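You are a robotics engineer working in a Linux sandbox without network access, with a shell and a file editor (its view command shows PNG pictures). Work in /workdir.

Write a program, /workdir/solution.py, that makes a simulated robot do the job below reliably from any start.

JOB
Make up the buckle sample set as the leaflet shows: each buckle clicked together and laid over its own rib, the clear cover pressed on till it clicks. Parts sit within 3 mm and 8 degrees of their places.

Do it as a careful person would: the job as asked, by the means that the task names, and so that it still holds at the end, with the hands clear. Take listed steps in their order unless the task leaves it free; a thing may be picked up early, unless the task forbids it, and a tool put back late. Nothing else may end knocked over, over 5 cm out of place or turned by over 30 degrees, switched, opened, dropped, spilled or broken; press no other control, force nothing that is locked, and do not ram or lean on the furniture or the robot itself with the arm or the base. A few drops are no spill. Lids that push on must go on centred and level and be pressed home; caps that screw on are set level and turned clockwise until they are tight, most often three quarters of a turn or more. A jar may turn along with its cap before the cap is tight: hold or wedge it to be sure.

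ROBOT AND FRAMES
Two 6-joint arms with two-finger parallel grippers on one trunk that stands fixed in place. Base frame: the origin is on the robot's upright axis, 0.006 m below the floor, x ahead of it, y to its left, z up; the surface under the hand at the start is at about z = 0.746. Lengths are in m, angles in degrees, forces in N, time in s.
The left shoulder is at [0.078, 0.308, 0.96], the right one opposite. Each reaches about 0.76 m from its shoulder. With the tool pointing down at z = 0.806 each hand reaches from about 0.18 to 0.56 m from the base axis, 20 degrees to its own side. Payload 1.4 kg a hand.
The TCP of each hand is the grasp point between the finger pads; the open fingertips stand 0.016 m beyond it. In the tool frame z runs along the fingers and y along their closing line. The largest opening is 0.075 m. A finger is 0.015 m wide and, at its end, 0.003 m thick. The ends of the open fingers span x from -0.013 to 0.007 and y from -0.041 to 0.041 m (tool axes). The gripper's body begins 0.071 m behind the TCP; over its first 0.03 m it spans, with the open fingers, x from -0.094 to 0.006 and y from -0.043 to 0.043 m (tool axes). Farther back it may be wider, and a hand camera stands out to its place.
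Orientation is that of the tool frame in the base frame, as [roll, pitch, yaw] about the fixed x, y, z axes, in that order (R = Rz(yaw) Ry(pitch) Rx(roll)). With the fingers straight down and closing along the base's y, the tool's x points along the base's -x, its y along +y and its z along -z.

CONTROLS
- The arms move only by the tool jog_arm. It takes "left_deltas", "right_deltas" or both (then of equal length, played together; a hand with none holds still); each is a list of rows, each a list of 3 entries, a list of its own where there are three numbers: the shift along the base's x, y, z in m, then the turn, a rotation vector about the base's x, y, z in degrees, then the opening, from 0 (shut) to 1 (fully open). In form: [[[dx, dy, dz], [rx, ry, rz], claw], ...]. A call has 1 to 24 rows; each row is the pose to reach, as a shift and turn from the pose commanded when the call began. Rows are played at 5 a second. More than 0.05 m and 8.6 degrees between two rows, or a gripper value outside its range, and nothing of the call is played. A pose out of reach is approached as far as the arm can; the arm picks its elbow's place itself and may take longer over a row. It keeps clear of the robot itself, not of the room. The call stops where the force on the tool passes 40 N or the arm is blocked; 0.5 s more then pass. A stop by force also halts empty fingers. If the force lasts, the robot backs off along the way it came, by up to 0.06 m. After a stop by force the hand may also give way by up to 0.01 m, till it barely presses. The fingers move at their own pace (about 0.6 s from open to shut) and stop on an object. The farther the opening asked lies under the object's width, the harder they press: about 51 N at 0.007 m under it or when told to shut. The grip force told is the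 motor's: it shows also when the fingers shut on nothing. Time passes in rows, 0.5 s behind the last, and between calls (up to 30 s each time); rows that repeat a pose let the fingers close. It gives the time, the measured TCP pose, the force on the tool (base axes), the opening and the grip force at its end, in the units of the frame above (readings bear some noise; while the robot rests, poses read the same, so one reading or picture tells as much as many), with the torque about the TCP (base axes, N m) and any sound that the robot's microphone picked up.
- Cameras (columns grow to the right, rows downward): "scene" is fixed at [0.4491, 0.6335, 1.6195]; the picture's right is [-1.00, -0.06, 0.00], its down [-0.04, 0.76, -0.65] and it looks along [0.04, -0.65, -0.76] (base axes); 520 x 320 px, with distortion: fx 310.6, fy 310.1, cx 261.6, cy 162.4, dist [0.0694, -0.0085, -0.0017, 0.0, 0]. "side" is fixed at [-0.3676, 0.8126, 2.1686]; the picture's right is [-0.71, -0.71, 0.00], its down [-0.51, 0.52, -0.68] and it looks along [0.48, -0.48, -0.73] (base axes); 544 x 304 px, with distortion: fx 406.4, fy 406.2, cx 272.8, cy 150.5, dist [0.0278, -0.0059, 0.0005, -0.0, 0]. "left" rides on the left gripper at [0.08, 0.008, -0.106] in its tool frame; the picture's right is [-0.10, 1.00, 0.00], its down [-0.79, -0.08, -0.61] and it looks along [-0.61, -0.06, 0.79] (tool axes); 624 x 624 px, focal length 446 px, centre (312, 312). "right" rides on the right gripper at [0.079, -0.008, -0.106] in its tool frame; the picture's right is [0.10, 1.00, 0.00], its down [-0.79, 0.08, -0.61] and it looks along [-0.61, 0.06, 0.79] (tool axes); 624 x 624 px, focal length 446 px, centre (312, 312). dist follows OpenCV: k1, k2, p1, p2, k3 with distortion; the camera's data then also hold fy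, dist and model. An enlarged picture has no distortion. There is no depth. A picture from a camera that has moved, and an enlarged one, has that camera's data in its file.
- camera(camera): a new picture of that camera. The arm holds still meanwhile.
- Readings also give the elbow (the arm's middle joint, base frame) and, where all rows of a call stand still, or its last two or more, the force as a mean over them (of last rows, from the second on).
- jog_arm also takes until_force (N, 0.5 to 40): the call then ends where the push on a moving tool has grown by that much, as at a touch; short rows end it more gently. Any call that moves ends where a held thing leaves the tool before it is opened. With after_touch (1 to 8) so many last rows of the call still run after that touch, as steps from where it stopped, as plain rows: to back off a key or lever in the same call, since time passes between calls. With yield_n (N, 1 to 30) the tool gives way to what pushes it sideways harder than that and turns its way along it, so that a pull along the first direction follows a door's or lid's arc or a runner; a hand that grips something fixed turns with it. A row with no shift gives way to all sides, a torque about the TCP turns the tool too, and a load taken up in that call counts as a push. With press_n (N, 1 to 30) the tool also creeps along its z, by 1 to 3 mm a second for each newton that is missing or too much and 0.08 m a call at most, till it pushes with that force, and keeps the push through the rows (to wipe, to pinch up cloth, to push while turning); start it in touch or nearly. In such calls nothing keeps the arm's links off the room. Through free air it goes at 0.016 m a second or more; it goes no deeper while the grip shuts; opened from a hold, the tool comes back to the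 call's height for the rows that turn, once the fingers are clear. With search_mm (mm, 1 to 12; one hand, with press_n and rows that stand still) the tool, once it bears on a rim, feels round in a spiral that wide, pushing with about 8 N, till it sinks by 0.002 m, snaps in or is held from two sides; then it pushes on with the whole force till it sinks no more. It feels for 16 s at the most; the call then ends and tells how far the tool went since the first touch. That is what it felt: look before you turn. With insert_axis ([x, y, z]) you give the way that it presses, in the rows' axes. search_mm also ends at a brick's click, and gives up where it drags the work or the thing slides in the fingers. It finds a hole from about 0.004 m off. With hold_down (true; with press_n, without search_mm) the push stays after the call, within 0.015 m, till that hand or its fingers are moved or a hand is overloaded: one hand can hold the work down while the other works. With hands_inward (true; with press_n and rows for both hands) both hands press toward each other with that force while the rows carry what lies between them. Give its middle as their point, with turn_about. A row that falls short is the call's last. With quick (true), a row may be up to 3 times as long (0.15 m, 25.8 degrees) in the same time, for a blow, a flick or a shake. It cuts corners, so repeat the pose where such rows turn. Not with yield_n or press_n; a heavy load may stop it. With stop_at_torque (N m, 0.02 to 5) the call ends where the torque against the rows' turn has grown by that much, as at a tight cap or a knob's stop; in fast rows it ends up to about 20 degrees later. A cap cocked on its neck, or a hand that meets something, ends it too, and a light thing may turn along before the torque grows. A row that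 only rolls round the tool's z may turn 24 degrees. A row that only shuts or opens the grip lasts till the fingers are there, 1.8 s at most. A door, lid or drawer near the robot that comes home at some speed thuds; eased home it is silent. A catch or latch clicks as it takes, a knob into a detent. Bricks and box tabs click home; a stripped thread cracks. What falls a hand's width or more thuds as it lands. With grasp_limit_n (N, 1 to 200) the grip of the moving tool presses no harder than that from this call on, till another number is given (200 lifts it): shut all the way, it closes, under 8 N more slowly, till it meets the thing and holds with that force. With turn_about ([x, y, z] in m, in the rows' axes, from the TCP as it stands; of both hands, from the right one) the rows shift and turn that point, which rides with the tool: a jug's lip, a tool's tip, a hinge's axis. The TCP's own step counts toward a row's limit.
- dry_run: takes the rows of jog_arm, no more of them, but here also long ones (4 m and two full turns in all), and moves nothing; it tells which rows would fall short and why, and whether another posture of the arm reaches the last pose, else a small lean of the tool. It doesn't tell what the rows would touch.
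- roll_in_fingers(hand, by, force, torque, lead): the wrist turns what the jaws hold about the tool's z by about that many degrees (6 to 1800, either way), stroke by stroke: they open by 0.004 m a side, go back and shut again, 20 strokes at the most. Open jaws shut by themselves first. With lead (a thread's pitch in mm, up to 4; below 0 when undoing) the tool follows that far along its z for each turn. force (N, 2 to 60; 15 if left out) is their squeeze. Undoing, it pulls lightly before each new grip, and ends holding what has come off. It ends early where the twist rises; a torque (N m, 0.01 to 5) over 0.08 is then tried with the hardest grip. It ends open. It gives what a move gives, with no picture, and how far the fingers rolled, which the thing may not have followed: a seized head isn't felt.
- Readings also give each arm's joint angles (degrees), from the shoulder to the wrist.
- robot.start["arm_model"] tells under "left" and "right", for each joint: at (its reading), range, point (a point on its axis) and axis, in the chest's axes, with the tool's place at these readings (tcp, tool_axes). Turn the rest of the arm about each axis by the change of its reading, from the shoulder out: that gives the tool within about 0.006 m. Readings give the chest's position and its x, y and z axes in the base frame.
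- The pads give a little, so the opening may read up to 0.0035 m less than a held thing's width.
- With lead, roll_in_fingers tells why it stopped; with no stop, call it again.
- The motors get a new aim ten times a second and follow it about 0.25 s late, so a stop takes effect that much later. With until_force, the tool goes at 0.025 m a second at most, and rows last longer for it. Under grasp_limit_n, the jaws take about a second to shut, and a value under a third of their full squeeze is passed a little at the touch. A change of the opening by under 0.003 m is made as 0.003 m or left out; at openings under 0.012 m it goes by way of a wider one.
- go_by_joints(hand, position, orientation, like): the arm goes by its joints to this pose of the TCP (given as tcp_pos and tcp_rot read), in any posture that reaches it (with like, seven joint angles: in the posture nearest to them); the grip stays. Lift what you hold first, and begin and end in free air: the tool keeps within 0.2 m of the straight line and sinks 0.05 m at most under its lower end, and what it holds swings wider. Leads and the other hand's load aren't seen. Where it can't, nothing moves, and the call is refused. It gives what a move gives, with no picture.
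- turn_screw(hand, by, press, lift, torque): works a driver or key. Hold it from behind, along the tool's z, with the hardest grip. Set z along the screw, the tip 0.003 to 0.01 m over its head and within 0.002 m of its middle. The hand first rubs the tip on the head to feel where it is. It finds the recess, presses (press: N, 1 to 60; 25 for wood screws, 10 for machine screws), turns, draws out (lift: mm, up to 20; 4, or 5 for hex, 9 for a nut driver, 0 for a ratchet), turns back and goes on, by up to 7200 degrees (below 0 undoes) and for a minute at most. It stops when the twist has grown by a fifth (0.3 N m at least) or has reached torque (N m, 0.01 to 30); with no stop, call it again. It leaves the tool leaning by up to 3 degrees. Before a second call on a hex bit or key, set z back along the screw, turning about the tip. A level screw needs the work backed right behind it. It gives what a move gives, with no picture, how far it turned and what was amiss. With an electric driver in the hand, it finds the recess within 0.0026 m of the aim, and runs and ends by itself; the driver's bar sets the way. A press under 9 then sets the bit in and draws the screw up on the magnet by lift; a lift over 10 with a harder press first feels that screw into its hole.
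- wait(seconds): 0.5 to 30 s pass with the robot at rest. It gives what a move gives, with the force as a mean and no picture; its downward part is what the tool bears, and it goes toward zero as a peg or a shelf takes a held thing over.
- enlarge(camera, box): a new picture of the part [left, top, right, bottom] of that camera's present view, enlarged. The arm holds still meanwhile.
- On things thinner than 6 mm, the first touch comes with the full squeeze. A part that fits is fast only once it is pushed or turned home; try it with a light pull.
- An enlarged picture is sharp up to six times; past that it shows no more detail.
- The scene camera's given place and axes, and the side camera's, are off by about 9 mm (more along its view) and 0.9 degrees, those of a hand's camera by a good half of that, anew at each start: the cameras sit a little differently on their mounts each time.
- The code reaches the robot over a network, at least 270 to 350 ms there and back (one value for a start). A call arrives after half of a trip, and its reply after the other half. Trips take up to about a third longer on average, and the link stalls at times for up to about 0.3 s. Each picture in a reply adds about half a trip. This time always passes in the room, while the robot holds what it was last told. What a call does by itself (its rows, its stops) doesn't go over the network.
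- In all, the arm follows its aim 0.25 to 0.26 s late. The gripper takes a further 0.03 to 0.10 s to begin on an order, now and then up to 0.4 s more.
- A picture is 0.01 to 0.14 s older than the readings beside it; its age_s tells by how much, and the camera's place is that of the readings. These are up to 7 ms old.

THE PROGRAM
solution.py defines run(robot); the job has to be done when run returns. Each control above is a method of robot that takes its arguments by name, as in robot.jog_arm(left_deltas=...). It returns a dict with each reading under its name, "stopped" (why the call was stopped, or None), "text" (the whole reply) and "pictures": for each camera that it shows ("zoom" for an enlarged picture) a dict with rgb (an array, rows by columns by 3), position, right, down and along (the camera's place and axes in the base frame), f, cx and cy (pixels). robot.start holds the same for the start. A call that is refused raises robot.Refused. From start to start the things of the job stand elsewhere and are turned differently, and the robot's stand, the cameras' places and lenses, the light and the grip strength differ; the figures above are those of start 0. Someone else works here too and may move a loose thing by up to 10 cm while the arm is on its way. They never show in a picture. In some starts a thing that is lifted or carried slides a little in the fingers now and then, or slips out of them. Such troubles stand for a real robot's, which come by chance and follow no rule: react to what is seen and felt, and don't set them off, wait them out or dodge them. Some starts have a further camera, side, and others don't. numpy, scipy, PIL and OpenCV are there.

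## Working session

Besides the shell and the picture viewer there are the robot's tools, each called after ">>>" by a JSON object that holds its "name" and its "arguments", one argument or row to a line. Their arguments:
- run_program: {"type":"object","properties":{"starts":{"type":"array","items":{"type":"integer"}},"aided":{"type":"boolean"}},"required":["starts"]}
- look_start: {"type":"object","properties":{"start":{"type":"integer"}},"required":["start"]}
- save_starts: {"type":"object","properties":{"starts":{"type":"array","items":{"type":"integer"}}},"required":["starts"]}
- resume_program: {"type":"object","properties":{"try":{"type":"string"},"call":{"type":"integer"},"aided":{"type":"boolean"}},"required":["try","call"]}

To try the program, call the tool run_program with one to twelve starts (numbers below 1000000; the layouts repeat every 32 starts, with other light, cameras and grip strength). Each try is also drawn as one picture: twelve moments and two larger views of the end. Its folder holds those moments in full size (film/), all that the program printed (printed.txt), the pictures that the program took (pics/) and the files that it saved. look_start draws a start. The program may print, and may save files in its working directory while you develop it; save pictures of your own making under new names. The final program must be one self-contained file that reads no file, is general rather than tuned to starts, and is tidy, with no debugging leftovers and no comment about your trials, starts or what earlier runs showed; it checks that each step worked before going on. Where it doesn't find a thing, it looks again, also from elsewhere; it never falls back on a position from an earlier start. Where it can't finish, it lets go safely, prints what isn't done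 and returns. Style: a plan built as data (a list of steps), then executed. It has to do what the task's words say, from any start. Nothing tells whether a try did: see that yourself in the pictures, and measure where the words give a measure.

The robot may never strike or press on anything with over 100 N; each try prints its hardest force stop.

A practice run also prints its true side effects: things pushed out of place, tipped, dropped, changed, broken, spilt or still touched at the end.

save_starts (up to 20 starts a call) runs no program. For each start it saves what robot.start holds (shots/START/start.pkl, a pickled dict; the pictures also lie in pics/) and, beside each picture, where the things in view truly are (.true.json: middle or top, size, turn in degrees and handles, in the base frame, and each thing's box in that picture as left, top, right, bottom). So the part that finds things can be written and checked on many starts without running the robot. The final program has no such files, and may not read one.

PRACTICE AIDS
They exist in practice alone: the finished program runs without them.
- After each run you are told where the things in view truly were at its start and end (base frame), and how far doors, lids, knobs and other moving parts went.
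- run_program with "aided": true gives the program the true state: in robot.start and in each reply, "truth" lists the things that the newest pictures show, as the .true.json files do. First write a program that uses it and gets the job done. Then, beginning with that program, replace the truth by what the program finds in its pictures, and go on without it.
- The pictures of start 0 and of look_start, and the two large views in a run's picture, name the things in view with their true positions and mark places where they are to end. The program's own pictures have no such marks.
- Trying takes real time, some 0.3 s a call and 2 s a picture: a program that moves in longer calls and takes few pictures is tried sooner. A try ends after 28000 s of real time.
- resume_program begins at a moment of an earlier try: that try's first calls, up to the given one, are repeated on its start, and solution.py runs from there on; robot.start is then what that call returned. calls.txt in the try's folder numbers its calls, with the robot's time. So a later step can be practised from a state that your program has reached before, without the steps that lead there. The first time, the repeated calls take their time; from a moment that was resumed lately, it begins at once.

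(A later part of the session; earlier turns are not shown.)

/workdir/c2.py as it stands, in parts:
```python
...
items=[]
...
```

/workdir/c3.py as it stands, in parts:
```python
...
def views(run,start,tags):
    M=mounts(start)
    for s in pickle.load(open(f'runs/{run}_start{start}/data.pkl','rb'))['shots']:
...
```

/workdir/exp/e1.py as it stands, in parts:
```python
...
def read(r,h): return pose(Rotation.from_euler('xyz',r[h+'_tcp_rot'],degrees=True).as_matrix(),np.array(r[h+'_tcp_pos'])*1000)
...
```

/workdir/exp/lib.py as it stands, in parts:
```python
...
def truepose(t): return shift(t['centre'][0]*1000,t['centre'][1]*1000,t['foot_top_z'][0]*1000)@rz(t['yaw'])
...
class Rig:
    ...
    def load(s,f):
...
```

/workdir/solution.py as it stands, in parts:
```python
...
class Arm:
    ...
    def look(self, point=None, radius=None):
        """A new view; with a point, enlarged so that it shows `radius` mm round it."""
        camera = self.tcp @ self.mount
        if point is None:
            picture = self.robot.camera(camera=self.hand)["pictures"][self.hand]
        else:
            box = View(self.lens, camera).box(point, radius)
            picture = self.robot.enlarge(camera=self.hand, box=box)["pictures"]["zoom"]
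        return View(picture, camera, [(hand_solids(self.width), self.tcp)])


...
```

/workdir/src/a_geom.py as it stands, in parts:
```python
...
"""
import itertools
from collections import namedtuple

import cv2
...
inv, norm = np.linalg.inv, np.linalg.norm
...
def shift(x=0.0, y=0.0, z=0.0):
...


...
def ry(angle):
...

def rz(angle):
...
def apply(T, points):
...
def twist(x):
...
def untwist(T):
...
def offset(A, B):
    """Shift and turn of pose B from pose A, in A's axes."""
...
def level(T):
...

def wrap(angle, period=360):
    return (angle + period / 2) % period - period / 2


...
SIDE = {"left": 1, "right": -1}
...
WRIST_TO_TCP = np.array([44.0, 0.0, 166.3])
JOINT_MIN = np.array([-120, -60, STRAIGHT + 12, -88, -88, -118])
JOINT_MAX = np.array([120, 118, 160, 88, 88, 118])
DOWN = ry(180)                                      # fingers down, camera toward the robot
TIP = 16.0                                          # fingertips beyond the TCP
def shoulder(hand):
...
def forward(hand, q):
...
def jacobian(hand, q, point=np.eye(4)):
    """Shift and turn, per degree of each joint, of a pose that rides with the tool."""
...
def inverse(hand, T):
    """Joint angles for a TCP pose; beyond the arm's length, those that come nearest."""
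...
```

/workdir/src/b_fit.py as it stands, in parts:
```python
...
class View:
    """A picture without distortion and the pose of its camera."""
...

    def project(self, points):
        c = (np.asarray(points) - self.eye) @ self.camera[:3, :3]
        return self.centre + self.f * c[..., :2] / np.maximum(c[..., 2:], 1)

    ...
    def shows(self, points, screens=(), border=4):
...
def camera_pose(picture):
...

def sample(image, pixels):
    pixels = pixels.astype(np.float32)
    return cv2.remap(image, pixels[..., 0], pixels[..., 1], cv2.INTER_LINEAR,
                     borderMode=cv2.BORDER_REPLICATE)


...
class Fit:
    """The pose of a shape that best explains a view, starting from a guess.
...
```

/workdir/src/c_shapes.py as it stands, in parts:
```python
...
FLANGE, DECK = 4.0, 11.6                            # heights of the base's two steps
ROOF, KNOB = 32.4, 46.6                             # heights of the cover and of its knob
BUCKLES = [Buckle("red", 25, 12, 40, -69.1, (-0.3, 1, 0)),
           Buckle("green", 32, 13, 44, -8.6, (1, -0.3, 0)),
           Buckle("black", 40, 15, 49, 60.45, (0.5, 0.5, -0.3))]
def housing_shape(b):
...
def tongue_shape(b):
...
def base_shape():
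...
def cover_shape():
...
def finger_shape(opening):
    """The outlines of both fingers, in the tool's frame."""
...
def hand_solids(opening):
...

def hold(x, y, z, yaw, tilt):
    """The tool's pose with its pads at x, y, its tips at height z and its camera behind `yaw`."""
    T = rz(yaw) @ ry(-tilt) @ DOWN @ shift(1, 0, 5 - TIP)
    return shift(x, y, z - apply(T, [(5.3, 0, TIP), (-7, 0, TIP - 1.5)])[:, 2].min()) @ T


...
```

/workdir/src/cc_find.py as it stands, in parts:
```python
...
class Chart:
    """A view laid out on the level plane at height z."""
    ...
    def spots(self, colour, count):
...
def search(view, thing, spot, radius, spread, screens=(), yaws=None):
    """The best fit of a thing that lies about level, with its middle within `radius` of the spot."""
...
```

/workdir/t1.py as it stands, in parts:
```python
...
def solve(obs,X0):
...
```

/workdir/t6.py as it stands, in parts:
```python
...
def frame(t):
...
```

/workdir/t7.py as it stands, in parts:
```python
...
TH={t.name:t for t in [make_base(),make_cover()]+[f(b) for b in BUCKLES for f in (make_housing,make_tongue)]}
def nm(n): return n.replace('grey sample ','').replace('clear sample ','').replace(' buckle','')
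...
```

View /workdir/pics/m.png

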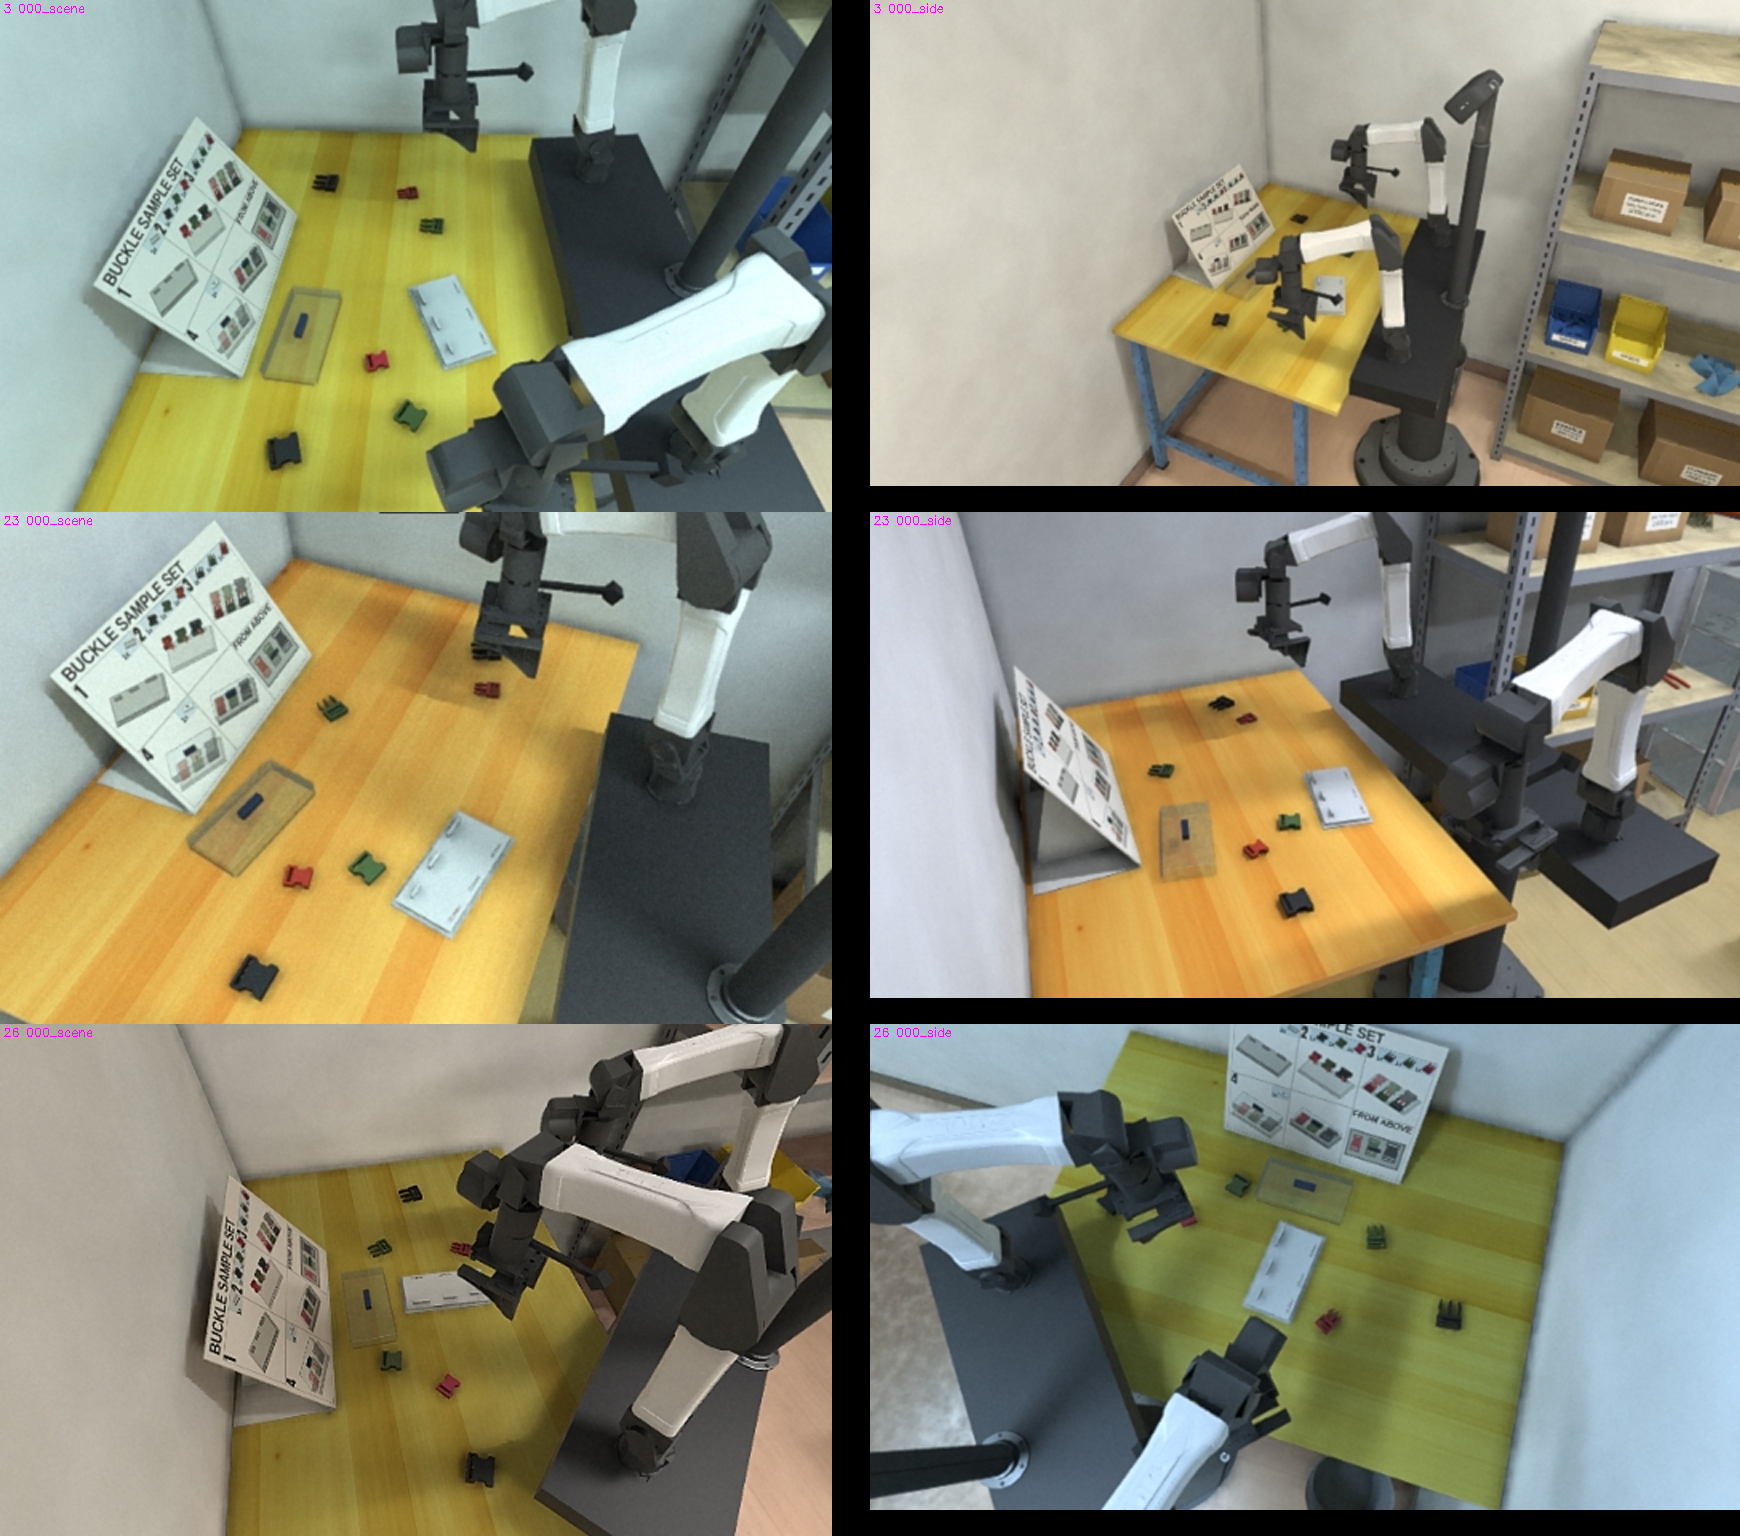

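```bash
cd /workdir && mkdir -p old/src1 && cp src/*.py old/src1/ && python3 - <<'E'
import re
s=open('src/a_geom.py').read()
s=s.replace("from collections import namedtuple\n","from collections import Counter, namedtuple\nfrom functools import partial\n")
s=s.replace("STRAIGHT + 12, -88","STRAIGHT + 17, -88")
s=s.replace('''def wrap(angle''','''def slope_of(T):
    return np.degrees(np.arccos(min(T[2, 2], 1)))


def eased(count):
    """Shares of a way that begin and end slowly."""
    s = np.linspace(0, 1, int(np.ceil(1.5 * max(count, 1))) + 1)[1:]
    return s * s * (3 - 2 * s)


def wrap(angle''')
open('src/a_geom.py','w').write(s)

s=open('src/c_shapes.py').read()
s=s[:s.index("\n\n\ndef hold(")]+'''
def hand_points(opening):
    """Points on the fingers and round the camera, in the tool's frame."""
    finger = [(x, y, TIP) for x in (5.3, -7) for y in (0, 3)]
    finger += [(-20, 0, 0), (-20, 6, 0), (6, 8, -12), (-35, 9, -16), (-55, 18, -38), (6, 18, -38)]
    fingers = [(x, s * (opening / 2 + y), z) for x, y, z in finger for s in (1, -1)]
    return np.vstack([fingers, (80, 0, -106) + 20 * np.vstack([np.eye(3), -np.eye(3)])])


def hold(x, y, z, yaw, tilt):
    """The tool's pose with its pads at x, y, its tips at height z and its camera behind `yaw`."""
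    T = rz(yaw) @ ry(-tilt) @ DOWN @ shift(1, 0, 5 - TIP)
    return shift(x, y, z - apply(T, [(5.3, 0, TIP), (-7, 0, TIP - 1.5)])[:, 2].min()) @ T


Grip = namedtuple("Grip", "x y z yaw width fine")   # `fine`: fit for setting the thing in its seat


class Thing:
    """A part of the set: its shape, the box round it, the ways to grip it and where it lies."""

    def __init__(self, name, colour, shape, low, high, grips, seat=None, period=360):
        self.name, self.colour, self.shape, self.grips = name, colour, shape, grips
        self.seat, self.period = seat, period
        self.low, self.high = np.array([*low, 0.0]), np.array(high, float)
        self.middle = (self.low + self.high) * (0.5, 0.5, 0)
        self.radius = norm(self.middle - self.low)
        xs, ys = (np.linspace(a, b, int((b - a) / 30) + 2) for a, b in zip(low, high))
        self.underside = np.array([(x, y, 0) for x in xs for y in ys])
        self.place, self.carrier = None, None       # its pose in the room, or on the carrier
        self.found = False

    @property
    def pose(self):
        return self.carrier.pose @ self.place if self.carrier else self.place

    @property
    def spot(self):
        return apply(self.pose, self.middle)

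    def put(self, X, carrier=None):
        self.place, self.carrier = inv(carrier.pose) @ X if carrier else X, carrier
        self.found = True

    def at(self, spot, yaw):
        return shift(*spot) @ rz(yaw) @ shift(*-self.middle)

    def rides(self, other):
        return self is other or isinstance(self.carrier, Thing) and self.carrier.rides(other)

    def distance(self, points):
        """How far these points lie beside it, seen from above."""
        local = apply(inv(level(self.pose)), points)
        return np.maximum(self.low - local, local - self.high)[..., :2].max(-1)


def make_base():
    ribs = [(apply(b.seat, [0, b.slot_y, 2.5]), b.strap - 0.7) for b in BUCKLES]
    grips = [Grip(*rib, yaw, length if yaw % 180 else 4.7, True)
             for rib, length in ribs for yaw in (0, 90, 180, 270)]
    return Thing("base", "white", base_shape(), (-102, -54), (102, 54, 25), grips)


def make_housing(b):
    grips = [Grip(0, b.slot_y - 1, 3, yaw, b.width, yaw == 90) for yaw in (90, 270)]
    grips += [Grip(0, b.length / 2, 2, yaw, b.length, False) for yaw in (0, 180)]
    return Thing(b.colour + " housing", b.colour, housing_shape(b), (-b.width / 2, 0),
                 (b.width / 2, b.length, b.height), grips, b.seat)


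def make_tongue(b):
    grips = [Grip(0, -14, 3, yaw, b.width, yaw == 90) for yaw in (90, 270)]
    return Thing(b.colour + " tongue", b.colour, tongue_shape(b), (-b.width / 2, -b.FRAME),
                 (b.width / 2, b.prongs, b.height), grips, b.seat @ shift(y=-b.prongs - 2))


def make_cover():
    grips = [Grip(0, 0, ROOF + 3, yaw, 47.6, True) for yaw in (90, 270)]
    grips += [Grip(0, 0, ROOF + 3, yaw, 13.5, False) for yaw in (0, 180)]
    return Thing("cover", "blue", cover_shape(), (-99.5, -51.25), (99.5, 51.25, KNOB), grips,
                 shift(z=FLANGE), period=180)
'''
open('src/c_shapes.py','w').write(s)
E
cat > src/d_arm.py <<'E'
# ---------------------------------------------------------------- one arm

OPEN = 75.0
FRICTION = np.array([0.47, 1.8, 0.85, 1.2, 0.87, 1.0])      # how far each joint trails its aim
BREAKAWAY = np.array([1.0, 2.4, 1.3, 1.5, 1.2, 1.4])        # how far the aim leads before it stirs
SCATTER = np.array([0.1, 0.3, 0.15, 0.1, 0.08, 0.1])        # how much a tap's step varies
LEAN = np.array([0.4, 0.0, 0.0, 0.6, 0.5, 0.55])            # takes up the gears' play on one side
SAG = np.array([0.0, 0.4, 0.1, 0.0, 0.0, 0.0])
SHOULDER, ELBOW = np.eye(6)[1:3]


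class Trouble(Exception):
    """A step did not go as planned."""


class Arm:
    """Moves one arm by its joints and takes pictures with its camera.

    The joints stick, so a fine move has two parts: short taps bring the tool onto the arc along
    which the shoulder alone lowers it to its goal, and then only the shoulder moves.
    """

    def __init__(self, robot, hand):
        self.robot, self.hand = robot, hand
        self.bias = np.zeros(6)                     # true minus read joint angles
        self.opening, self.adrift, self.parked, self.heard = OPEN, True, False, ""
        self.note(robot.start)
        self.aim, self.threshold = self.reading, np.tile(1.25 * BREAKAWAY, (2, 1))
        self.lens = robot.start["pictures"][hand]
        self.given_mount = inv(self.pose) @ camera_pose(self.lens)
        self.mount, self.mount_score = self.given_mount, 0.5
        self.fit_mount(View(self.lens))

    def note(self, reply):
        self.reply = reply
        angles, sign = reply[self.hand + "_joint angles"], -SIDE[self.hand]
        q = np.array([sign * angles[0], angles[1], angles[3], angles[4],
                      sign * (90 - angles[5]), sign * angles[6]])
        J = jacobian(self.hand, q)[:3]              # the position is read finer than the angles
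        rest = apply(inv(forward(self.hand, q)), 1000 * np.array(reply[self.hand + "_tcp_pos"]))
        self.reading = q + J.T @ np.linalg.solve(J @ J.T + 16 * np.eye(3), rest)
        self.width = 1000 * reply[self.hand + "_width"]
        self.force = np.array(reply[self.hand + "_contact_force"])
        self.heard += " ".join(line for line in reply["text"].split("\n") if "heard" in line)

    @property
    def joints(self):
        return self.reading + self.bias

    @property
    def pose(self):
        return forward(self.hand, self.joints)

    def play(self, path, **options):
        """Aims at these joint angles one after the other."""
        aims = [self.aim]
        for q in path:
            aim = np.clip(q - self.bias - SAG, JOINT_MIN - 7 * ELBOW + 1, JOINT_MAX - 1)
            step = offset(forward(self.hand, aims[-1]), forward(self.hand, aim))
            parts = int(max(norm(step[:3]) / 46, norm(step[3:]) / 8)) + 1
            aims += list(np.linspace(aims[-1], aim, parts + 1)[1:])
        for first in range(1, len(aims), 24):
            start, rows = forward(self.hand, self.aim), []
            for aim in aims[first:first + 24]:
                T = forward(self.hand, aim)
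                rows.append([((T - start)[:3, 3] / 1000).tolist(),
                             untwist(T @ inv(start))[3:].tolist(), float(self.opening / OPEN)])
            self.note(self.robot.jog_arm(**{self.hand + "_deltas": rows}, **options))
            self.aim, self.parked = aim, False
            if self.reply["stopped"] or "press_n" in options:
                self.aim, self.adrift = self.reading, True
            if self.reply["stopped"]:
                raise Trouble(f"the {self.hand} arm was stopped: {self.reply['stopped']}")

    def anchor(self):
        """In free air, gives the arm a known aim again after a stop or a press."""
        aim, T = self.reading, forward(self.hand, self.reading)
        angles = Rotation.from_matrix(T[:3, :3]).as_euler("xyz", degrees=True)
        self.note(self.robot.go_by_joints(
            hand=self.hand, position=(T[:3, 3] / 1000).tolist(), orientation=angles.tolist(),
            like=list(self.reply[self.hand + "_joint angles"])))
        self.aim, self.adrift = aim, False

    def follow(self, path):
        """Leads each joint's aim by its friction, so that the arm itself goes along this path."""
        aims, lead, turned = [], np.zeros(6), self.joints
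        for q in path:
            moves = np.abs(q - turned) > 0.25
            lead, turned = np.where(moves, np.sign(q - turned), lead), np.where(moves, q, turned)
            aims.append(q + lead * FRICTION)
        self.play(aims + aims[-1:] * 2 + [path[-1] + LEAN] * 2)

    def line(self, start, goal, pace):
        step = offset(start, goal)
        shares = eased(max(norm(step[:3]) / pace, norm(step[3:]) / 5))
        return [inverse(self.hand, start @ twist(step * s)) for s in shares]

    def slide(self, goal, pace=12):
        self.follow(self.line(self.pose, goal, pace))

    def route(self, goal):
        """Poses on a straight way to the goal that bends only to keep off the shoulder."""
        q0, q1 = self.joints, inverse(self.hand, goal)
        a, b = (T[:3, 3] - shoulder(self.hand) for T in (self.pose, goal))
        poses, nearest = [], min(norm(a[:2]), norm(b[:2]), 330)
        for s in eased(max(norm(b - a) / 36, np.abs(q1 - q0).max() / 7)):
            p = a + s * (b - a)
            p[:2] *= max(nearest / norm(p[:2]), 1)
            poses.append(pose(forward(self.hand, q0 + s * (q1 - q0))[:3, :3], p + shoulder(self.hand)))
        return poses

    def travel(self, goal, floor):
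        """Goes up, over and down to the goal, crossing with the TCP no lower than `floor`."""
        def raised(T):
            return shift(z=max(floor - T[2, 3], 0)) @ T
        path = self.line(self.pose, raised(self.pose), 18) if self.pose[2, 3] < floor - 5 else []
        if self.adrift:
            if path:
                self.follow(path)
            self.anchor()
            path = []
        path += [inverse(self.hand, raised(T)) for T in self.route(goal)]
        if goal[2, 3] < floor:
            path += self.line(raised(goal), goal, 18)
        self.follow(path)
        if (np.abs(self.reading - self.aim) > 2 * BREAKAWAY).any():
            self.adrift = True
            raise Trouble(f"the {self.hand} arm did not arrive")

    def over(self, goal, height):
        """The pose about that high on the shoulder's arc through the goal."""
        arm_length = norm((goal[:3, 3] - shoulder(self.hand))[:2]) - 20
        return forward(self.hand, inverse(self.hand, goal) - SHOULDER * np.degrees(height / arm_length))

    def dipped(self, goal, point):
        """The posture in which the shoulder alone has brought `point` to the goal's height."""
        q = self.joints
        for _ in range(2):
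            z0, z1 = ((forward(self.hand, q + d * SHOULDER) @ point)[2, 3] for d in (0, 0.1))
            q[1] += 0.1 * (goal[2, 3] - z0) / (z1 - z0)
        return q

    def dip(self, goal, point):
        """Moves by the shoulder alone till `point` is at the goal's height or rests on something."""
        q = self.dipped(goal, point)
        self.follow(np.linspace(self.joints, q, int(2 * abs(q[1] - self.joints[1])) + 3)[1:])

    def tap(self, step):
        """Moves joints by small angles, each with one short pulse of its aim."""
        q, way, size = self.joints, np.sign(step), np.minimum(np.abs(step), 0.6)
        index = (way > 0).astype(int), np.arange(6)
        pulse = way * np.minimum(self.threshold[index] + 2 * size, 2.8 * BREAKAWAY)
        rest = q - 0.2 * LEAN
        path = [rest]
        for group in np.array([[0, 0, 1, 0, 1, 1], [1, 1, 0, 1, 0, 0]]):
            if (group * way).any():
                path += [rest + group * pulse, rest - 0.3 * group * way * BREAKAWAY, rest]
        self.play(path + [q + 0.5 * way * size + LEAN] * 2)
        went = (self.joints - q) * way
        change = np.clip(size - went + 0.1 * (went < 0.05), -0.25, 0.25) * np.abs(way)
        self.threshold[index] = np.clip(self.threshold[index] + change, 0.5 * BREAKAWAY, 2.5 * BREAKAWAY)

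    def inch(self, goal, point, within, height):
        """Brings `point`, a pose in the tool's frame, onto the shoulder's arc through the goal.

        It stays about `height` over the goal. Tells whether it was `within` the limits already.
        """
        for moves in range(10):
            q = self.dipped(goal, point)
            miss = offset(forward(self.hand, q) @ point, goal)
            too_high = (self.pose @ point)[2, 3] - goal[2, 3] - height
            if np.abs(miss / within).max() < 1 and too_high < 12:
                return moves == 0
            if norm(miss) > 9 and moves < 2:
                self.slide(self.over(goal @ inv(point), height + 3))
            elif too_high < -4 or too_high > 8:
                self.dip(shift(z=height + 1) @ goal, point)
            else:
                self.tap(best_tap(jacobian(self.hand, q, point) / np.c_[list(within)], miss / within))
        return False

    def land(self, goal, height):
        """Brings the empty tool down to a pose from about that high over it."""
        upright = shift(*goal[:3, 3])
        point = inv(goal) @ upright
        self.inch(upright, point, (2, 2, 1, 2.5, 2.5, 3), height)
        self.dip(upright, point)
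        for _ in range(4):
            if abs(self.pose[2, 3] - goal[2, 3]) > 1.5:
                self.tap(self.dipped(upright, point) - self.joints)

    def grip(self, opening, **options):
        """Moves the fingers, and eases off whatever the hand was pressing on."""
        self.opening = min(opening, OPEN)
        self.play([self.joints + LEAN] * 6, **options)

    def fit_mount(self, view):
        """Finds where the camera truly sits on the hand, from the fingers in its view."""
        fit = Fit(view.bare(), finger_shape(self.width), view.camera @ inv(self.given_mount),
                  (6, 4, 6, 0.3, 0.3, 0.3), (12, 8, 5, 3, 2, 1, 1))
        if fit.score > self.mount_score:
            self.mount, self.mount_score = inv(fit.pose) @ view.camera, fit.score

    def look(self, point=None, radius=None):
        """A new view; with a point, enlarged so that it shows `radius` mm round it."""
        return take_view(self.robot, self.hand, self.pose @ self.mount, point, radius,
                         [(hand_solids(self.width), self.pose)])


def best_tap(J, miss):
    """The joint steps that make up most of a miss across the shoulder's arc with least scatter."""
    across = np.eye(6) - np.outer(J[:, 1] / J[2, 1], np.eye(6)[2])
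    choices = []
    for used in list(itertools.product((0, 1), (0,), *[(0, 1)] * 4))[1:]:
        A = across @ J * used
        step = np.linalg.solve(A.T @ A + 0.05 * np.eye(6), A.T @ across @ miss)
        cost = np.sum((across @ miss - A @ step) ** 2) + np.sum((A * SCATTER) ** 2) + 0.1 * sum(used)
        choices.append((cost, step))
    return min(choices, key=lambda choice: choice[0])[1]
E
python3 - <<'E'
s=open('/workdir/src/b_fit.py').read()
s=s.replace('''    def project(self''','''    def bare(self):
        """The same view with nothing marked as hidden."""
        view = copy.copy(self)
        view.screens = []
        return view

    def project(self''',1)
s=s.replace('''def sample(image''','''def take_view(robot, name, camera, point=None, radius=None, screens=()):
    """A new view; with a point, enlarged so that it shows `radius` mm round it."""
    if point is None:
        picture = robot.camera(camera=name)["pictures"][name]
    else:
        box = View(robot.start["pictures"][name], camera).box(point, radius)
        picture = robot.enlarge(camera=name, box=box)["pictures"]["zoom"]
    return View(picture, camera, screens)


def sample(image''',1)
open('/workdir/src/b_fit.py','w').write(s)
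s=open('/workdir/src/a_geom.py').read()
s=s.replace("import itertools\n","import copy\nimport itertools\n")
open('/workdir/src/a_geom.py','w').write(s)
s=open('/workdir/src/d_arm.py').read()
s=s.replace('''        self.lens = robot.start["pictures"][hand]
        self.given_mount = inv(self.pose) @ camera_pose(self.lens)
''','''        view = View(robot.start["pictures"][hand])
        self.given_mount = inv(self.pose) @ view.camera
''').replace("self.fit_mount(View(self.lens))","self.fit_mount(view)").replace('''        """A new view; with a point, enlarged so that it shows `radius` mm round it."""
        return take''','''        return take''')
open('/workdir/src/d_arm.py','w').write(s)
E
cat > t10.py <<'E'
from t7 import *
from c3 import views
import time
rng=np.random.default_rng(0)
D=pickle.load(open('runs/008_start7/data.pkl','rb'))['shots']; tags={s['tag'] for s in D}; print(tags)
for run,st in (('005',1),('005',3)):
  for i,(s,v) in enumerate(views(run,st,['base'])):
    if i%3: continue
    X=truepose(s['truth']['grey sample base']); th=TH['base']; t=time.time()
    seeds=list(Chart(v,752).spots('white',2)); out=[]
    for p in seeds[:1]:
        p=p-(0,0,10)
        F=search(v,th,p,32,(30,30,25,5,5,10)); F2=Fit(v,th.shape,F.pose@rz(180),(30,30,25,5,5,10),(3,2,1))
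        print(st,i,(p-X[:3,3]).round(),round(F.score,2),round(F2.score,2),F.count,offset(X,F.pose),round(time.time()-t,2))
for s,v in views('008',7,tags):
    for n,t in s['truth'].items():
        if nm(n) in TH and nm(n)!='base' and v.shows(1000*np.array([t['centre']]),border=50)[0]:
            X=frame(t); th=TH[nm(n)]; p=apply(X,th.middle); t0=time.time()
            seeds=list(Chart(v,X[2,3]+th.high[2]*.8).spots(th.colour,4))
            if not seeds: print(s['tag'],n,'no seed'); continue
            k=np.argmin([norm((q-p)[:2]) for q in seeds]); q=np.r_[seeds[k][:2],X[2,3]]
            F=search(v,th,q,16,(20,20,15,4,4,10)); t1=time.time()-t0
            other=max(search(v,o,q,16,(20,20,5,4,4,10)).score for o in TH.values() if o is not th and o.name not in('base','cover')) if rng.random()<.3 else 0
            print(s['tag'],nm(n),k,(q-p).round()[:2],round(F.score,2),F.count,offset(X,F.pose).round(),round(t1,2),round(other,2),round(v.f/norm(p-v.eye),1))
E
python3 t10.py
```

```text
{'finger', 'clear sample cover', 'green buckle housing', 'full green buckle tongue', 'full green buckle housing', 'green buckle tongue', 'full clear sample cover', 'full red buckle housing', 'full black buckle tongue', 'full black buckle housing', 'black buckle housing', 'black buckle tongue', 'red buckle tongue', 'full red buckle tongue', 'red buckle housing'}
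1 0 [  7. -13.  -1.] 0.98 0.73 503 [-13.06  -6.73  -2.74  -0.55   3.42  -1.6 ] 0.54
1 3 [ 7. 19. -1.] 0.88 0.67 500 [-12.37  -0.72  -5.69   1.48   3.33  -1.72] 0.51
1 6 [-5. -5. -1.] 0.85 0.67 498 [-12.81  -4.17   0.89  -0.26   3.9   -1.3 ] 0.54
1 9 [ -9. -33.  -1.] 0.96 0.76 510 [-12.11  -8.62   2.19  -1.12   3.2   -1.38] 0.52
1 12 [-221.  291.   -1.] 0.38 0.32 463 [215.64 323.59  -0.98   0.5    0.54   6.64] 0.44
1 15 [ 3. 19. -1.] 0.98 0.7 490 [-10.84  -1.35  -2.94   1.     3.29  -1.64] 0.52
1 18 [11. 27. -1.] 0.92 0.74 479 [-12.05  -1.72   2.25   0.98   3.7   -1.41] 0.53
1 21 [ 7. -9. -1.] 0.93 0.71 576 [-11.84  -3.94   2.84   0.15   3.76  -1.02] 0.53
1 24 [ -5. -49.  -1.] 0.92 0.78 519 [-6.66 -0.23  2.98  0.23  1.67 -0.67] 0.5
1 27 [11. 27. -1.] 0.55 0.54 512 [-9.52  2.11  4.93 -0.89  2.09 -1.02] 0.49
1 30 [ -9. -49.  -1.] 0.92 0.7 450 [-6.26  0.86  2.69  0.39  1.57 -0.53] 0.48
1 33 [11. 27. -1.] 0.99 0.76 599 [-9.58  2.27  3.16 -0.07  1.82 -0.96] 0.52
1 36 [ 3.  3. -1.] 0.97 0.79 564 [-6.81 -0.26  3.94 -0.04  1.64 -0.33] 0.52
1 39 [-17. -53.  -1.] 0.97 0.72 515 [-6.24  1.79  3.46 -0.14  1.09 -0.69] 0.5
1 42 [27. 27. -1.] 0.67 0.48 353 [-10.4    4.07   6.67   0.17   2.43  -1.31] 0.51
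3 0 [  5. -24.   2.] 0.92 0.67 397 [-14.69  -0.88   1.6    0.74   1.45   3.63] 0.5
3 3 [-15.  60.   2.] 0.53 0.46 574 [-21.81   4.75   3.58   2.32  -0.14   3.54] 0.47
3 6 [-27.  48.   2.] 0.85 0.63 448 [-14.2    4.15   3.05   1.43   2.72   3.4 ] 0.48
3 9 [-23.  36.   2.] 0.88 0.68 414 [-13.66   2.27   1.64   1.74   2.4    3.6 ] 0.52
3 12 [  9. -24.   2.] 0.99 0.57 299 [-14.1   -1.19   2.95   0.82   1.56   3.65] 0.54
3 15 [-19.  60.   2.] 0.88 0.7 469 [-16.59   3.91   1.93   1.95   2.14   3.91] 0.57
3 18 [  9. -20.   2.] 0.97 0.59 367 [-12.65  -1.95   1.46   0.42   2.14   3.38] 0.53
3 21 [  5. -24.   2.] 0.97 0.76 483 [-11.28   0.89   2.21   1.34   2.69   3.12] 0.54
3 24 [  5. -28.   2.] 0.96 0.71 524 [-1.22 -5.72 -0.01 -1.7  -1.05  1.7 ] 0.53
3 27 [  1. -16.   2.] 0.91 0.64 505 [-1.76 -5.14  1.29 -0.97 -0.43  1.73] 0.54
3 30 [-7. 20.  2.] 0.96 0.71 518 [-0.99 -2.42  3.08 -1.78  0.49  2.34] 0.54
3 33 [ 13. -20.   2.] 0.97 0.73 510 [-1.45 -2.87  3.19 -1.28 -0.01  2.29] 0.53
3 36 [-19.  32.   2.] 0.95 0.82 564 [ 1.2  -5.08  0.73 -1.9  -1.4   1.58] 0.5
3 39 [-7.  8.  2.] 0.97 0.69 474 [ 0.01 -4.58  2.04 -1.15 -0.79  1.91] 0.54
3 42 [ 5. -4.  2.] 0.98 0.69 533 [-0.16 -0.51  2.68 -0.73 -0.83  2.23] 0.52
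full red buckle tongue red housing 3 [ 10. -16.] 0.33 144 [  -4.   44.    1.    0.    1. -111.] 0.25 0 0.8
full red buckle tongue green housing 1 [-6. -3.] 0.51 90 [14.  9.  2.  0.  0. -8.] 0.23 0.63 0.9
full red buckle tongue black housing 3 [ 143. -132.] 0.41 165 [ 71. 212.   1.  -1.   1. -78.] 0.24 0.47 0.6
full red buckle tongue red tongue 0 [-9.  6.] 0.8 246 [ 1. -5. -2. -2.  0. -2.] 0.27 0.43 2.2
full red buckle tongue cover 1 [-16.  25.] 0.3 181 [  -2.  -18.    0.    1.   -1. -120.] 0.17 0 1.2
red buckle tongue red tongue 0 [-9.  6.] 0.95 248 [ 1. -6. -2. -3. -0. -2.] 0.3 0 6.8
full red buckle tongue red tongue 0 [-9.  6.] 0.75 249 [ 0. -6. -2. -1.  2. -3.] 0.27 0 2.2
full red buckle tongue green tongue 0 [-12.   6.] 0.53 268 [ 9. -1. -1. -3.  1. -1.] 0.26 0 1.6
red buckle tongue red tongue 0 [-13.  10.] 0.82 255 [-0. -7. -2. -4.  7. -2.] 0.3 0 6.7
full red buckle tongue red tongue 0 [-9.  6.] 0.8 231 [ 2. -4.  3. -2. -0. -2.] 0.25 0 2.3
full red buckle tongue green tongue 0 [-12. -14.] 0.65 180 [ 3.  2. -4. -2.  0. -2.] 0.26 0 1.6
full red buckle tongue black tongue 2 [17. -3.] 0.99 296 [-0. -5. -2. -2.  2. -2.] 0.28 0.39 1.9
red buckle tongue red tongue 0 [-9.  6.] 0.93 231 [ 2. -4.  3. -3. -0. -2.] 0.33 0 6.7
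full red buckle tongue red tongue 0 [-1.  2.] 0.7 235 [ 2. -2.  2. -2. -0. -2.] 0.27 0.55 2.5
red buckle tongue red tongue 0 [-5.  6.] 0.99 235 [ 2. -3.  2. -3. -1. -2.] 0.32 0 6.9
full red buckle tongue red tongue 0 [-13.  10.] 0.86 246 [-2. -4. -4. -3.  0. -1.] 0.27 0.62 2.3
full red buckle tongue green tongue 0 [-16.  -6.] 0.84 151 [-0.  0. -6. -3.  0. -1.] 0.28 0 1.4
full red buckle tongue black tongue 1 [-3.  1.] 0.79 299 [-2. -0. -8. -1.  3. -2.] 0.3 0 1.7
red buckle tongue red tongue 0 [-13.  10.] 0.91 246 [-2. -4. -4. -3.  0. -1.] 0.33 0.61 6.9
full green buckle tongue green housing 1 [ 2. -7.] 0.67 112 [ -5.  46.   3.  -0.  -0. 178.] 0.22 0 1.1
full green buckle tongue green tongue 0 [-12.  10.] 0.41 296 [ 3. -3. -8. -2.  0. -1.] 0.28 0.64 2.2
full green buckle tongue cover 0 [12. 17.] 0.94 189 [ -1.  -3.   2.  -3.   3. 179.] 0.17 0.36 1.5
green buckle tongue green tongue 0 [-8. 10.] 0.77 296 [-0. -3. -6. -3.  1. -1.] 0.37 0 6.8
full green buckle tongue red housing 2 [-6.  0.] 0.54 123 [ 9. 24.  1. -0.  0. 58.] 0.24 0 0.9
full green buckle tongue green housing 2 [-10.  17.] 0.66 105 [-28.  -2.   1.  -0.   1.  -1.] 0.24 0 1.0
full green buckle tongue green tongue 1 [-16. -10.] 0.56 286 [ 8.  1. -2. -1.  3. -2.] 0.28 0 2.3
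full green buckle tongue cover 3 [0. 9.] 0.88 234 [ -2.  -1.   4.  -3.   3. 178.] 0.17 0 1.5
green buckle tongue green tongue 0 [-16. -10.] 0.74 286 [ 1. -1. -4. -3.  1. -1.] 0.34 0 6.8
full green buckle tongue green tongue 0 [-12.   6.] 0.35 286 [ 3. -0. -4.  1.  0. -1.] 0.28 0 2.2
green buckle tongue green tongue 0 [-12.   6.] 0.68 286 [-1. -2. -5. -3.  1. -1.] 0.33 0 6.7
full green buckle tongue red housing 2 [-10.   4.] 0.31 169 [-11.  13.   2.  -0.   0. -10.] 0.24 0 0.9
full green buckle tongue green housing 2 [2. 1.] 0.57 201 [-18.  -1.   2.   0.  -1.   3.] 0.24 0 1.0
full green buckle tongue black housing 1 [ 155. -192.] 0.38 214 [133. 209.   3.  -0.  -2.  20.] 0.26 0.51 0.7
full green buckle tongue green tongue 1 [-8. 10.] 0.49 283 [ 5. -2. -3. -2. -0. -0.] 0.28 0 2.2
full green buckle tongue cover 0 [ 4. 29.] 0.94 240 [ -2.   0.   6.  -3.   2. 178.] 0.17 0 1.4
green buckle tongue green tongue 0 [-8. 10.] 0.71 283 [ 2. -2. -3. -3.  1. -1.] 0.32 0 6.7
full green buckle tongue green housing 2 [ 10. -11.] 0.49 198 [  7.  55.  -5.   1.   2. 179.] 0.24 0 1.1
full green buckle tongue green tongue 0 [-8.  6.] 0.47 294 [ 7. -1. -3. -1. -2. -0.] 0.28 0 2.4
green buckle tongue green tongue 0 [-8.  6.] 0.83 294 [ 1. -1. -4. -3.  1. -1.] 0.33 0 6.8
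full black buckle tongue red tongue 0 [-1.  6.] 0.72 220 [ 0. -1. -0. -2. -0. -1.] 0.27 0 2.3
full black buckle tongue black tongue 0 [-11.  -3.] 0.92 344 [ 1. -2. -3. -0.  2. -2.] 0.28 0 2.3
black buckle tongue black tongue 0 [-11.  -3.] 0.94 333 [ 1. -2. -3. -1.  2. -2.] 0.32 0 6.8
full black buckle tongue red housing 3 [ 2. 36.] 0.35 146 [ -65.   51.    2.    0.   -1. -133.] 0.23 0 0.7
full black buckle tongue green housing 1 [22. 77.] 0.69 105 [-85.  11.  -1.  -1.  -2. -13.] 0.22 0 0.8
full black buckle tongue red tongue 1 [-9. 10.] 0.79 231 [-2. -5.  3. -3.  0. -1.] 0.27 0 2.0
full black buckle tongue green tongue 0 [-4. 14.] 0.85 190 [-3. -1. -1. -3.  1. -1.] 0.26 0 1.5
full black buckle tongue black tongue 1 [  1. -15.] 0.82 322 [-4. -1. -2. -1.  3. -1.] 0.29 0.64 2.2
full black buckle tongue cover 3 [20. 37.] 0.7 220 [-10. -12.   6.  -2.   1. -14.] 0.18 0 1.1
black buckle tongue black tongue 0 [ -3. -15.] 0.98 323 [-4. -1. -2. -1.  3. -2.] 0.35 0.63 6.8
full black buckle tongue green tongue 0 [-12.  10.] 0.97 143 [-1.  0. -1. -2.  0. -1.] 0.24 0 1.8
full black buckle tongue black tongue 1 [13.  1.] 0.89 317 [-3.  0. -4. -1.  2. -1.] 0.27 0 2.3
black buckle tongue black tongue 1 [13.  1.] 0.91 317 [-3.  0. -3. -1.  2. -1.] 0.32 0.6 6.9
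full black buckle tongue red tongue 0 [-5. 10.] 0.74 199 [-2. -5.  4. -3.  0. -2.] 0.31 0 2.1
full black buckle tongue green tongue 0 [-8. 10.] 0.66 264 [-2.  0. -0. -3.  1. -2.] 0.25 0.6 1.6
full black buckle tongue black tongue 0 [-11. -15.] 0.74 332 [-3. -1. -1. -1.  3. -2.] 0.27 0 2.2
black buckle tongue black tongue 0 [-11. -11.] 0.85 332 [-3. -1. -1. -1.  3. -2.] 0.31 0.61 6.7
full black buckle tongue green tongue 0 [-8.  6.] 0.71 265 [ 0.  3. -1. -3.  1. -1.] 0.25 0 1.9
full black buckle tongue black tongue 2 [17.  1.] 0.98 320 [-0. -1. -2. -1.  2. -2.] 0.26 0 2.3
black buckle tongue black tongue 1 [17.  1.] 0.97 303 [-0. -1. -2. -1.  3. -2.] 0.3 0.53 6.9
full clear sample cover red housing 0 [-2. -4.] 0.99 175 [-5.  2.  4. -1.  2. -2.] 0.22 0.47 1.0
full clear sample cover green housing 0 [-10.   9.] 0.6 201 [  1.  42.   1.   1.   0. 179.] 0.22 0 1.2
full clear sample cover black housing 0 [7. 8.] 0.36 199 [  1.  31.   0.   1.   0. 138.] 0.23 0.5 0.8
full clear sample cover cover 0 [-12.   1.] 0.98 299 [  3.  -3.  -1.  -4.   3. 179.] 0.17 0.29 1.7
clear sample cover cover 0 [8. 5.] 0.98 165 [  3.   0.  -1.  -3.  -4. 178.] 0.18 0 6.6
full clear sample cover green tongue 2 [ 8. 10.] 0.84 251 [  8.  -0. -11.  -2.  -0.  -0.] 0.24 0.4 1.3
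full clear sample cover cover 0 [-4. -3.] 0.98 304 [  3.   3.  -4.  -4.   2. 179.] 0.18 0 1.8
clear sample cover green tongue 1 [ 8. 10.] 0.84 251 [  7.  -1. -10.  -2.  -0.  -0.] 0.25 0.38 1.7
clear sample cover cover 0 [-4. -3.] 0.98 283 [  3.   3.  -4.  -3.   2. 179.] 0.18 0 2.4
full clear sample cover red housing 0 [ -6. -12.] 0.99 170 [ 1. -1. -0. -2.  2. -2.] 0.22 0 1.1
full clear sample cover green housing 0 [-10.  -3.] 0.87 201 [ 3. -2. -2. -3.  1. -1.] 0.23 0.49 1.2
full clear sample cover cover 0 [ 4. -7.] 0.97 312 [  5.   2.  -5.  -4.   3. 179.] 0.21 0 1.7
clear sample cover cover 0 [-8. -7.] 0.97 159 [  6.   2.  -4.  -5.   2. 179.] 0.19 0 6.4
full clear sample cover red housing 0 [ -2. -16.] 0.99 163 [ 6. -0. -3. -2.  1. -2.] 0.22 0 1.3
full clear sample cover green housing 0 [ -6. -15.] 0.85 201 [ 6.  0. -4. -3.  0. -2.] 0.24 0 1.4
full clear sample cover cover 0 [  0. -11.] 0.98 289 [  4.   6.  -6.  -4.   2. 179.] 0.17 0 1.8
clear sample cover green housing 0 [ -6. -15.] 0.94 201 [ 6. -0. -3. -3.  0. -2.] 0.23 0 1.9
clear sample cover cover 0 [  0. -11.] 0.98 290 [  4.   6.  -6.  -4.   2. 179.] 0.19 0 2.4
full clear sample cover red housing 0 [ -2. -16.] 1.0 169 [ 5. -1. -2. -2.  1. -2.] 0.24 0 1.1
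full clear sample cover green housing 0 [ 2. -7.] 0.82 201 [ 6. -1. -4. -2.  0. -2.] 0.25 0 1.3
full clear sample cover cover 0 [ -8. -11.] 0.85 298 [  6.   5.  -5.  -3.   2. 178.] 0.18 0 1.6
clear sample cover cover 0 [ -8. -11.] 0.97 152 [  6.   6.  -4.  -5.   0. 179.] 0.18 0 6.4
full clear sample cover red housing 0 [-2. -8.] 1.0 175 [-1.  0.  2. -2.  2. -2.] 0.23 0 1.1
full clear sample cover green housing 0 [-6.  1.] 0.51 188 [  2.  42.  -2.   1.   3. 178.] 0.24 0 1.3
full clear sample cover black housing 0 [11. -8.] 0.34 196 [  7.  33.  -2.  -1.  -2. 138.] 0.24 0 0.8
full clear sample cover cover 0 [ 4. -3.] 0.99 309 [  5.  -0.  -3.  -4.   3. 178.] 0.18 0 1.8
clear sample cover red housing 0 [-2. -8.] 1.0 175 [-0. -0.  3. -2.  2. -2.] 0.23 0 1.5
clear sample cover green housing 0 [-6.  1.] 0.49 164 [ 13.  17. -10.   1.  -1.  89.] 0.24 0 1.7
clear sample cover cover 0 [ 4. -3.] 0.98 296 [  5.  -0.  -3.  -4.   3. 178.] 0.21 0 2.4
full clear sample cover cover 0 [-8. -3.] 0.91 305 [  4.   3.  -6.  -4.   2. 179.] 0.18 0.16 1.7
clear sample cover cover 0 [-8. -3.] 0.99 171 [  4.   3.  -6.  -3.   2. 179.] 0.19 0 6.6
full clear sample cover red housing 0 [  2. -12.] 0.99 161 [-1.  2.  1. -2.  2. -3.] 0.23 0 1.1
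full clear sample cover cover 0 [ 0. -3.] 0.93 311 [  3.   0.  -4.  -4.   3. 179.] 0.18 0 1.6
clear sample cover cover 0 [ 0. -3.] 0.92 301 [  3.   1.  -4.  -4.   3. 179.] 0.19 0.26 2.5
finger green tongue 2 [-12.   6.] 0.92 238 [ 11.   1. -15.  -3.  -1.  -2.] 0.27 0 1.1
finger green tongue 2 [-8. -6.] 0.92 239 [ 11.   2. -15.  -3.  -0.  -1.] 0.28 0 1.1
finger red tongue 1 [ -1. -18.] 0.71 188 [ 9. -2. -9. -3. -1. -2.] 0.26 0 1.5
finger green tongue 0 [-44.   6.] 0.53 78 [ 29. -30.  -1.   1.   0.  84.] 0.25 0.71 1.1
finger red tongue 2 [ -1. -22.] 0.77 220 [ 9. -2. -9. -3. -1. -2.] 0.26 0 1.5
finger black tongue 1 [-19.   1.] 0.88 252 [  2. -12. -13.  -2.   3.  -2.] 0.28 0 1.2
full red buckle housing red housing 0 [ 1. -2.] 0.98 162 [ 6. -5.  0. -0. -3.  3.] 0.25 0 1.9
full red buckle housing green housing 0 [ 14. -15.] 0.9 189 [ 9.  1.  4.  1. -3.  2.] 0.25 0 1.9
red buckle housing red housing 0 [ 1. -2.] 1.0 162 [ 5. -5.  1. -0. -4.  2.] 0.26 0.37 6.1
full red buckle housing red housing 0 [  9. -10.] 0.71 163 [12. -3. -4.  5. -0.  1.] 0.24 0 2.1
full red buckle housing green housing 0 [-6. -7.] 0.4 178 [40. 24.  1. -0. -1. 91.] 0.24 0 1.7
red buckle housing red housing 0 [ -3. -10.] 0.98 167 [10.  0.  6.  0. -3.  2.] 0.26 0.37 6.7
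full red buckle housing red housing 0 [ 9. -6.] 0.99 161 [ 6.  2.  7.  0. -3.  3.] 0.23 0 2.3
full red buckle housing green housing 0 [-2. -3.] 1.0 153 [ 5.  7.  9.  2. -3.  2.] 0.24 0 2.1
red buckle housing red housing 0 [13. -2.] 0.99 161 [ 6.  2.  7.  0. -3.  2.] 0.26 0 6.9
full red buckle housing red housing 0 [17.  2.] 0.91 162 [ 2.  4. 10.  0. -2.  3.] 0.24 0.32 2.4
red buckle housing red housing 0 [13.  2.] 0.99 161 [ 2.  4. 10.  0. -3.  2.] 0.26 0 6.7
full red buckle housing red housing 0 [13. -6.] 0.98 161 [ 8.  1.  7.  0. -2.  2.] 0.23 0 2.2
red buckle housing red housing 0 [13. -6.] 0.99 160 [ 8.  0.  7.  0. -3.  2.] 0.26 0.35 6.6
full green buckle housing red housing 0 [-11.  -6.] 1.0 75 [ 6. -2.  3. -0. -2.  3.] 0.23 0 1.8
full green buckle housing green housing 0 [ -6. -15.] 0.99 185 [ 8.  3.  6.  1. -3.  2.] 0.23 0.59 2.1
green buckle housing green housing 1 [-14. -15.] 0.58 175 [   6.   48.   -0.    2.   -9. -176.] 0.32 0 6.6
full green buckle housing red housing 0 [-3. -2.] 0.89 150 [ 3.  1.  6.  1. -3.  2.] 0.24 0 2.0
full green buckle housing green housing 1 [-14. -11.] 0.44 201 [26. 26.  8. -2.  0. 93.] 0.26 0 2.5
green buckle housing green housing 1 [-14. -11.] 0.41 201 [23. 31.  2.  2. -3. 92.] 0.31 0.5 6.7
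full green buckle housing red housing 0 [  5. -10.] 0.96 157 [10. -4.  4. -0. -3.  2.] 0.26 0 2.2
full green buckle housing green housing 0 [14. -7.] 0.99 187 [11.  2.  8.  1. -3.  2.] 0.24 0.52 2.2
green buckle housing green housing 1 [-18.  -7.] 0.22 181 [ 39.  33.  -8.  -2.  -2. 112.] 0.29 0 6.6
full green buckle housing green housing 0 [-6. -3.] 0.68 165 [   8.   47.    6.    4.   -7. -178.] 0.25 0 2.3
green buckle housing green housing 1 [-14.  -7.] 0.52 201 [32. 33.  3.  2. -6. 92.] 0.3 0 6.9
full green buckle housing red housing 0 [ 9. -2.] 0.99 159 [ 4. -1.  3. -0. -2.  3.] 0.24 0 1.7
full green buckle housing green housing 0 [6. 1.] 0.67 199 [ 5.  4.  6.  0. -1.  3.] 0.25 0.52 2.2
green buckle housing green housing 0 [2. 1.] 0.74 199 [ 5.  4.  6.  1. -2.  2.] 0.28 0.55 6.7
full black buckle housing black housing 1 [-17.  -8.] 0.82 221 [ 0.  2. -0.  2.  0.  3.] 0.25 0 2.3
black buckle housing black housing 0 [15. -8.] 0.86 221 [ 1.  2.  0.  2. -0.  3.] 0.28 0.52 6.7
full black buckle housing black housing 2 [-9. 16.] 0.57 224 [ 6. -2. 12. -1.  1.  2.] 0.24 0.63 2.3
black buckle housing black housing 0 [  3. -20.] 0.85 211 [11. -1. -3.  2. -2.  3.] 0.27 0.56 6.6
full black buckle housing black housing 0 [15.  8.] 0.85 233 [ 6. -0.  1.  1. -2.  3.] 0.26 0 2.4
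black buckle housing black housing 0 [11.  8.] 0.97 233 [ 5. -0.  1.  2. -2.  3.] 0.31 0 6.7
full black buckle housing black housing 0 [19.  4.] 0.68 221 [ 0.  1. -3.  1.  1.  3.] 0.26 0 2.2
black buckle housing black housing 1 [-9. 16.] 0.75 221 [ 0.  1. -3.  1.  0.  3.] 0.31 0 6.7
full black buckle housing black housing 0 [15.  4.] 0.98 198 [ 1.  3.  1.  1. -0.  3.] 0.25 0.55 2.3
black buckle housing black housing 0 [15.  4.] 1.0 198 [ 1.  3.  1.  1. -0.  3.] 0.31 0 6.7
finger black housing 0 [-5.  0.] 0.99 214 [ 4.  4.  2.  2. -1.  3.] 0.24 0 1.8
finger black housing 0 [15.  4.] 0.99 214 [ 4.  4.  2.  2. -1.  3.] 0.25 0 1.8
finger black housing 0 [-5.  0.] 1.0 140 [ 5.  3.  4.  1. -1.  3.] 0.24 0 1.8
finger green housing 3 [-182.  161.] 0.75 40 [-166. -126.    2.    0.    0.  171.] 0.23 0 1.1
```

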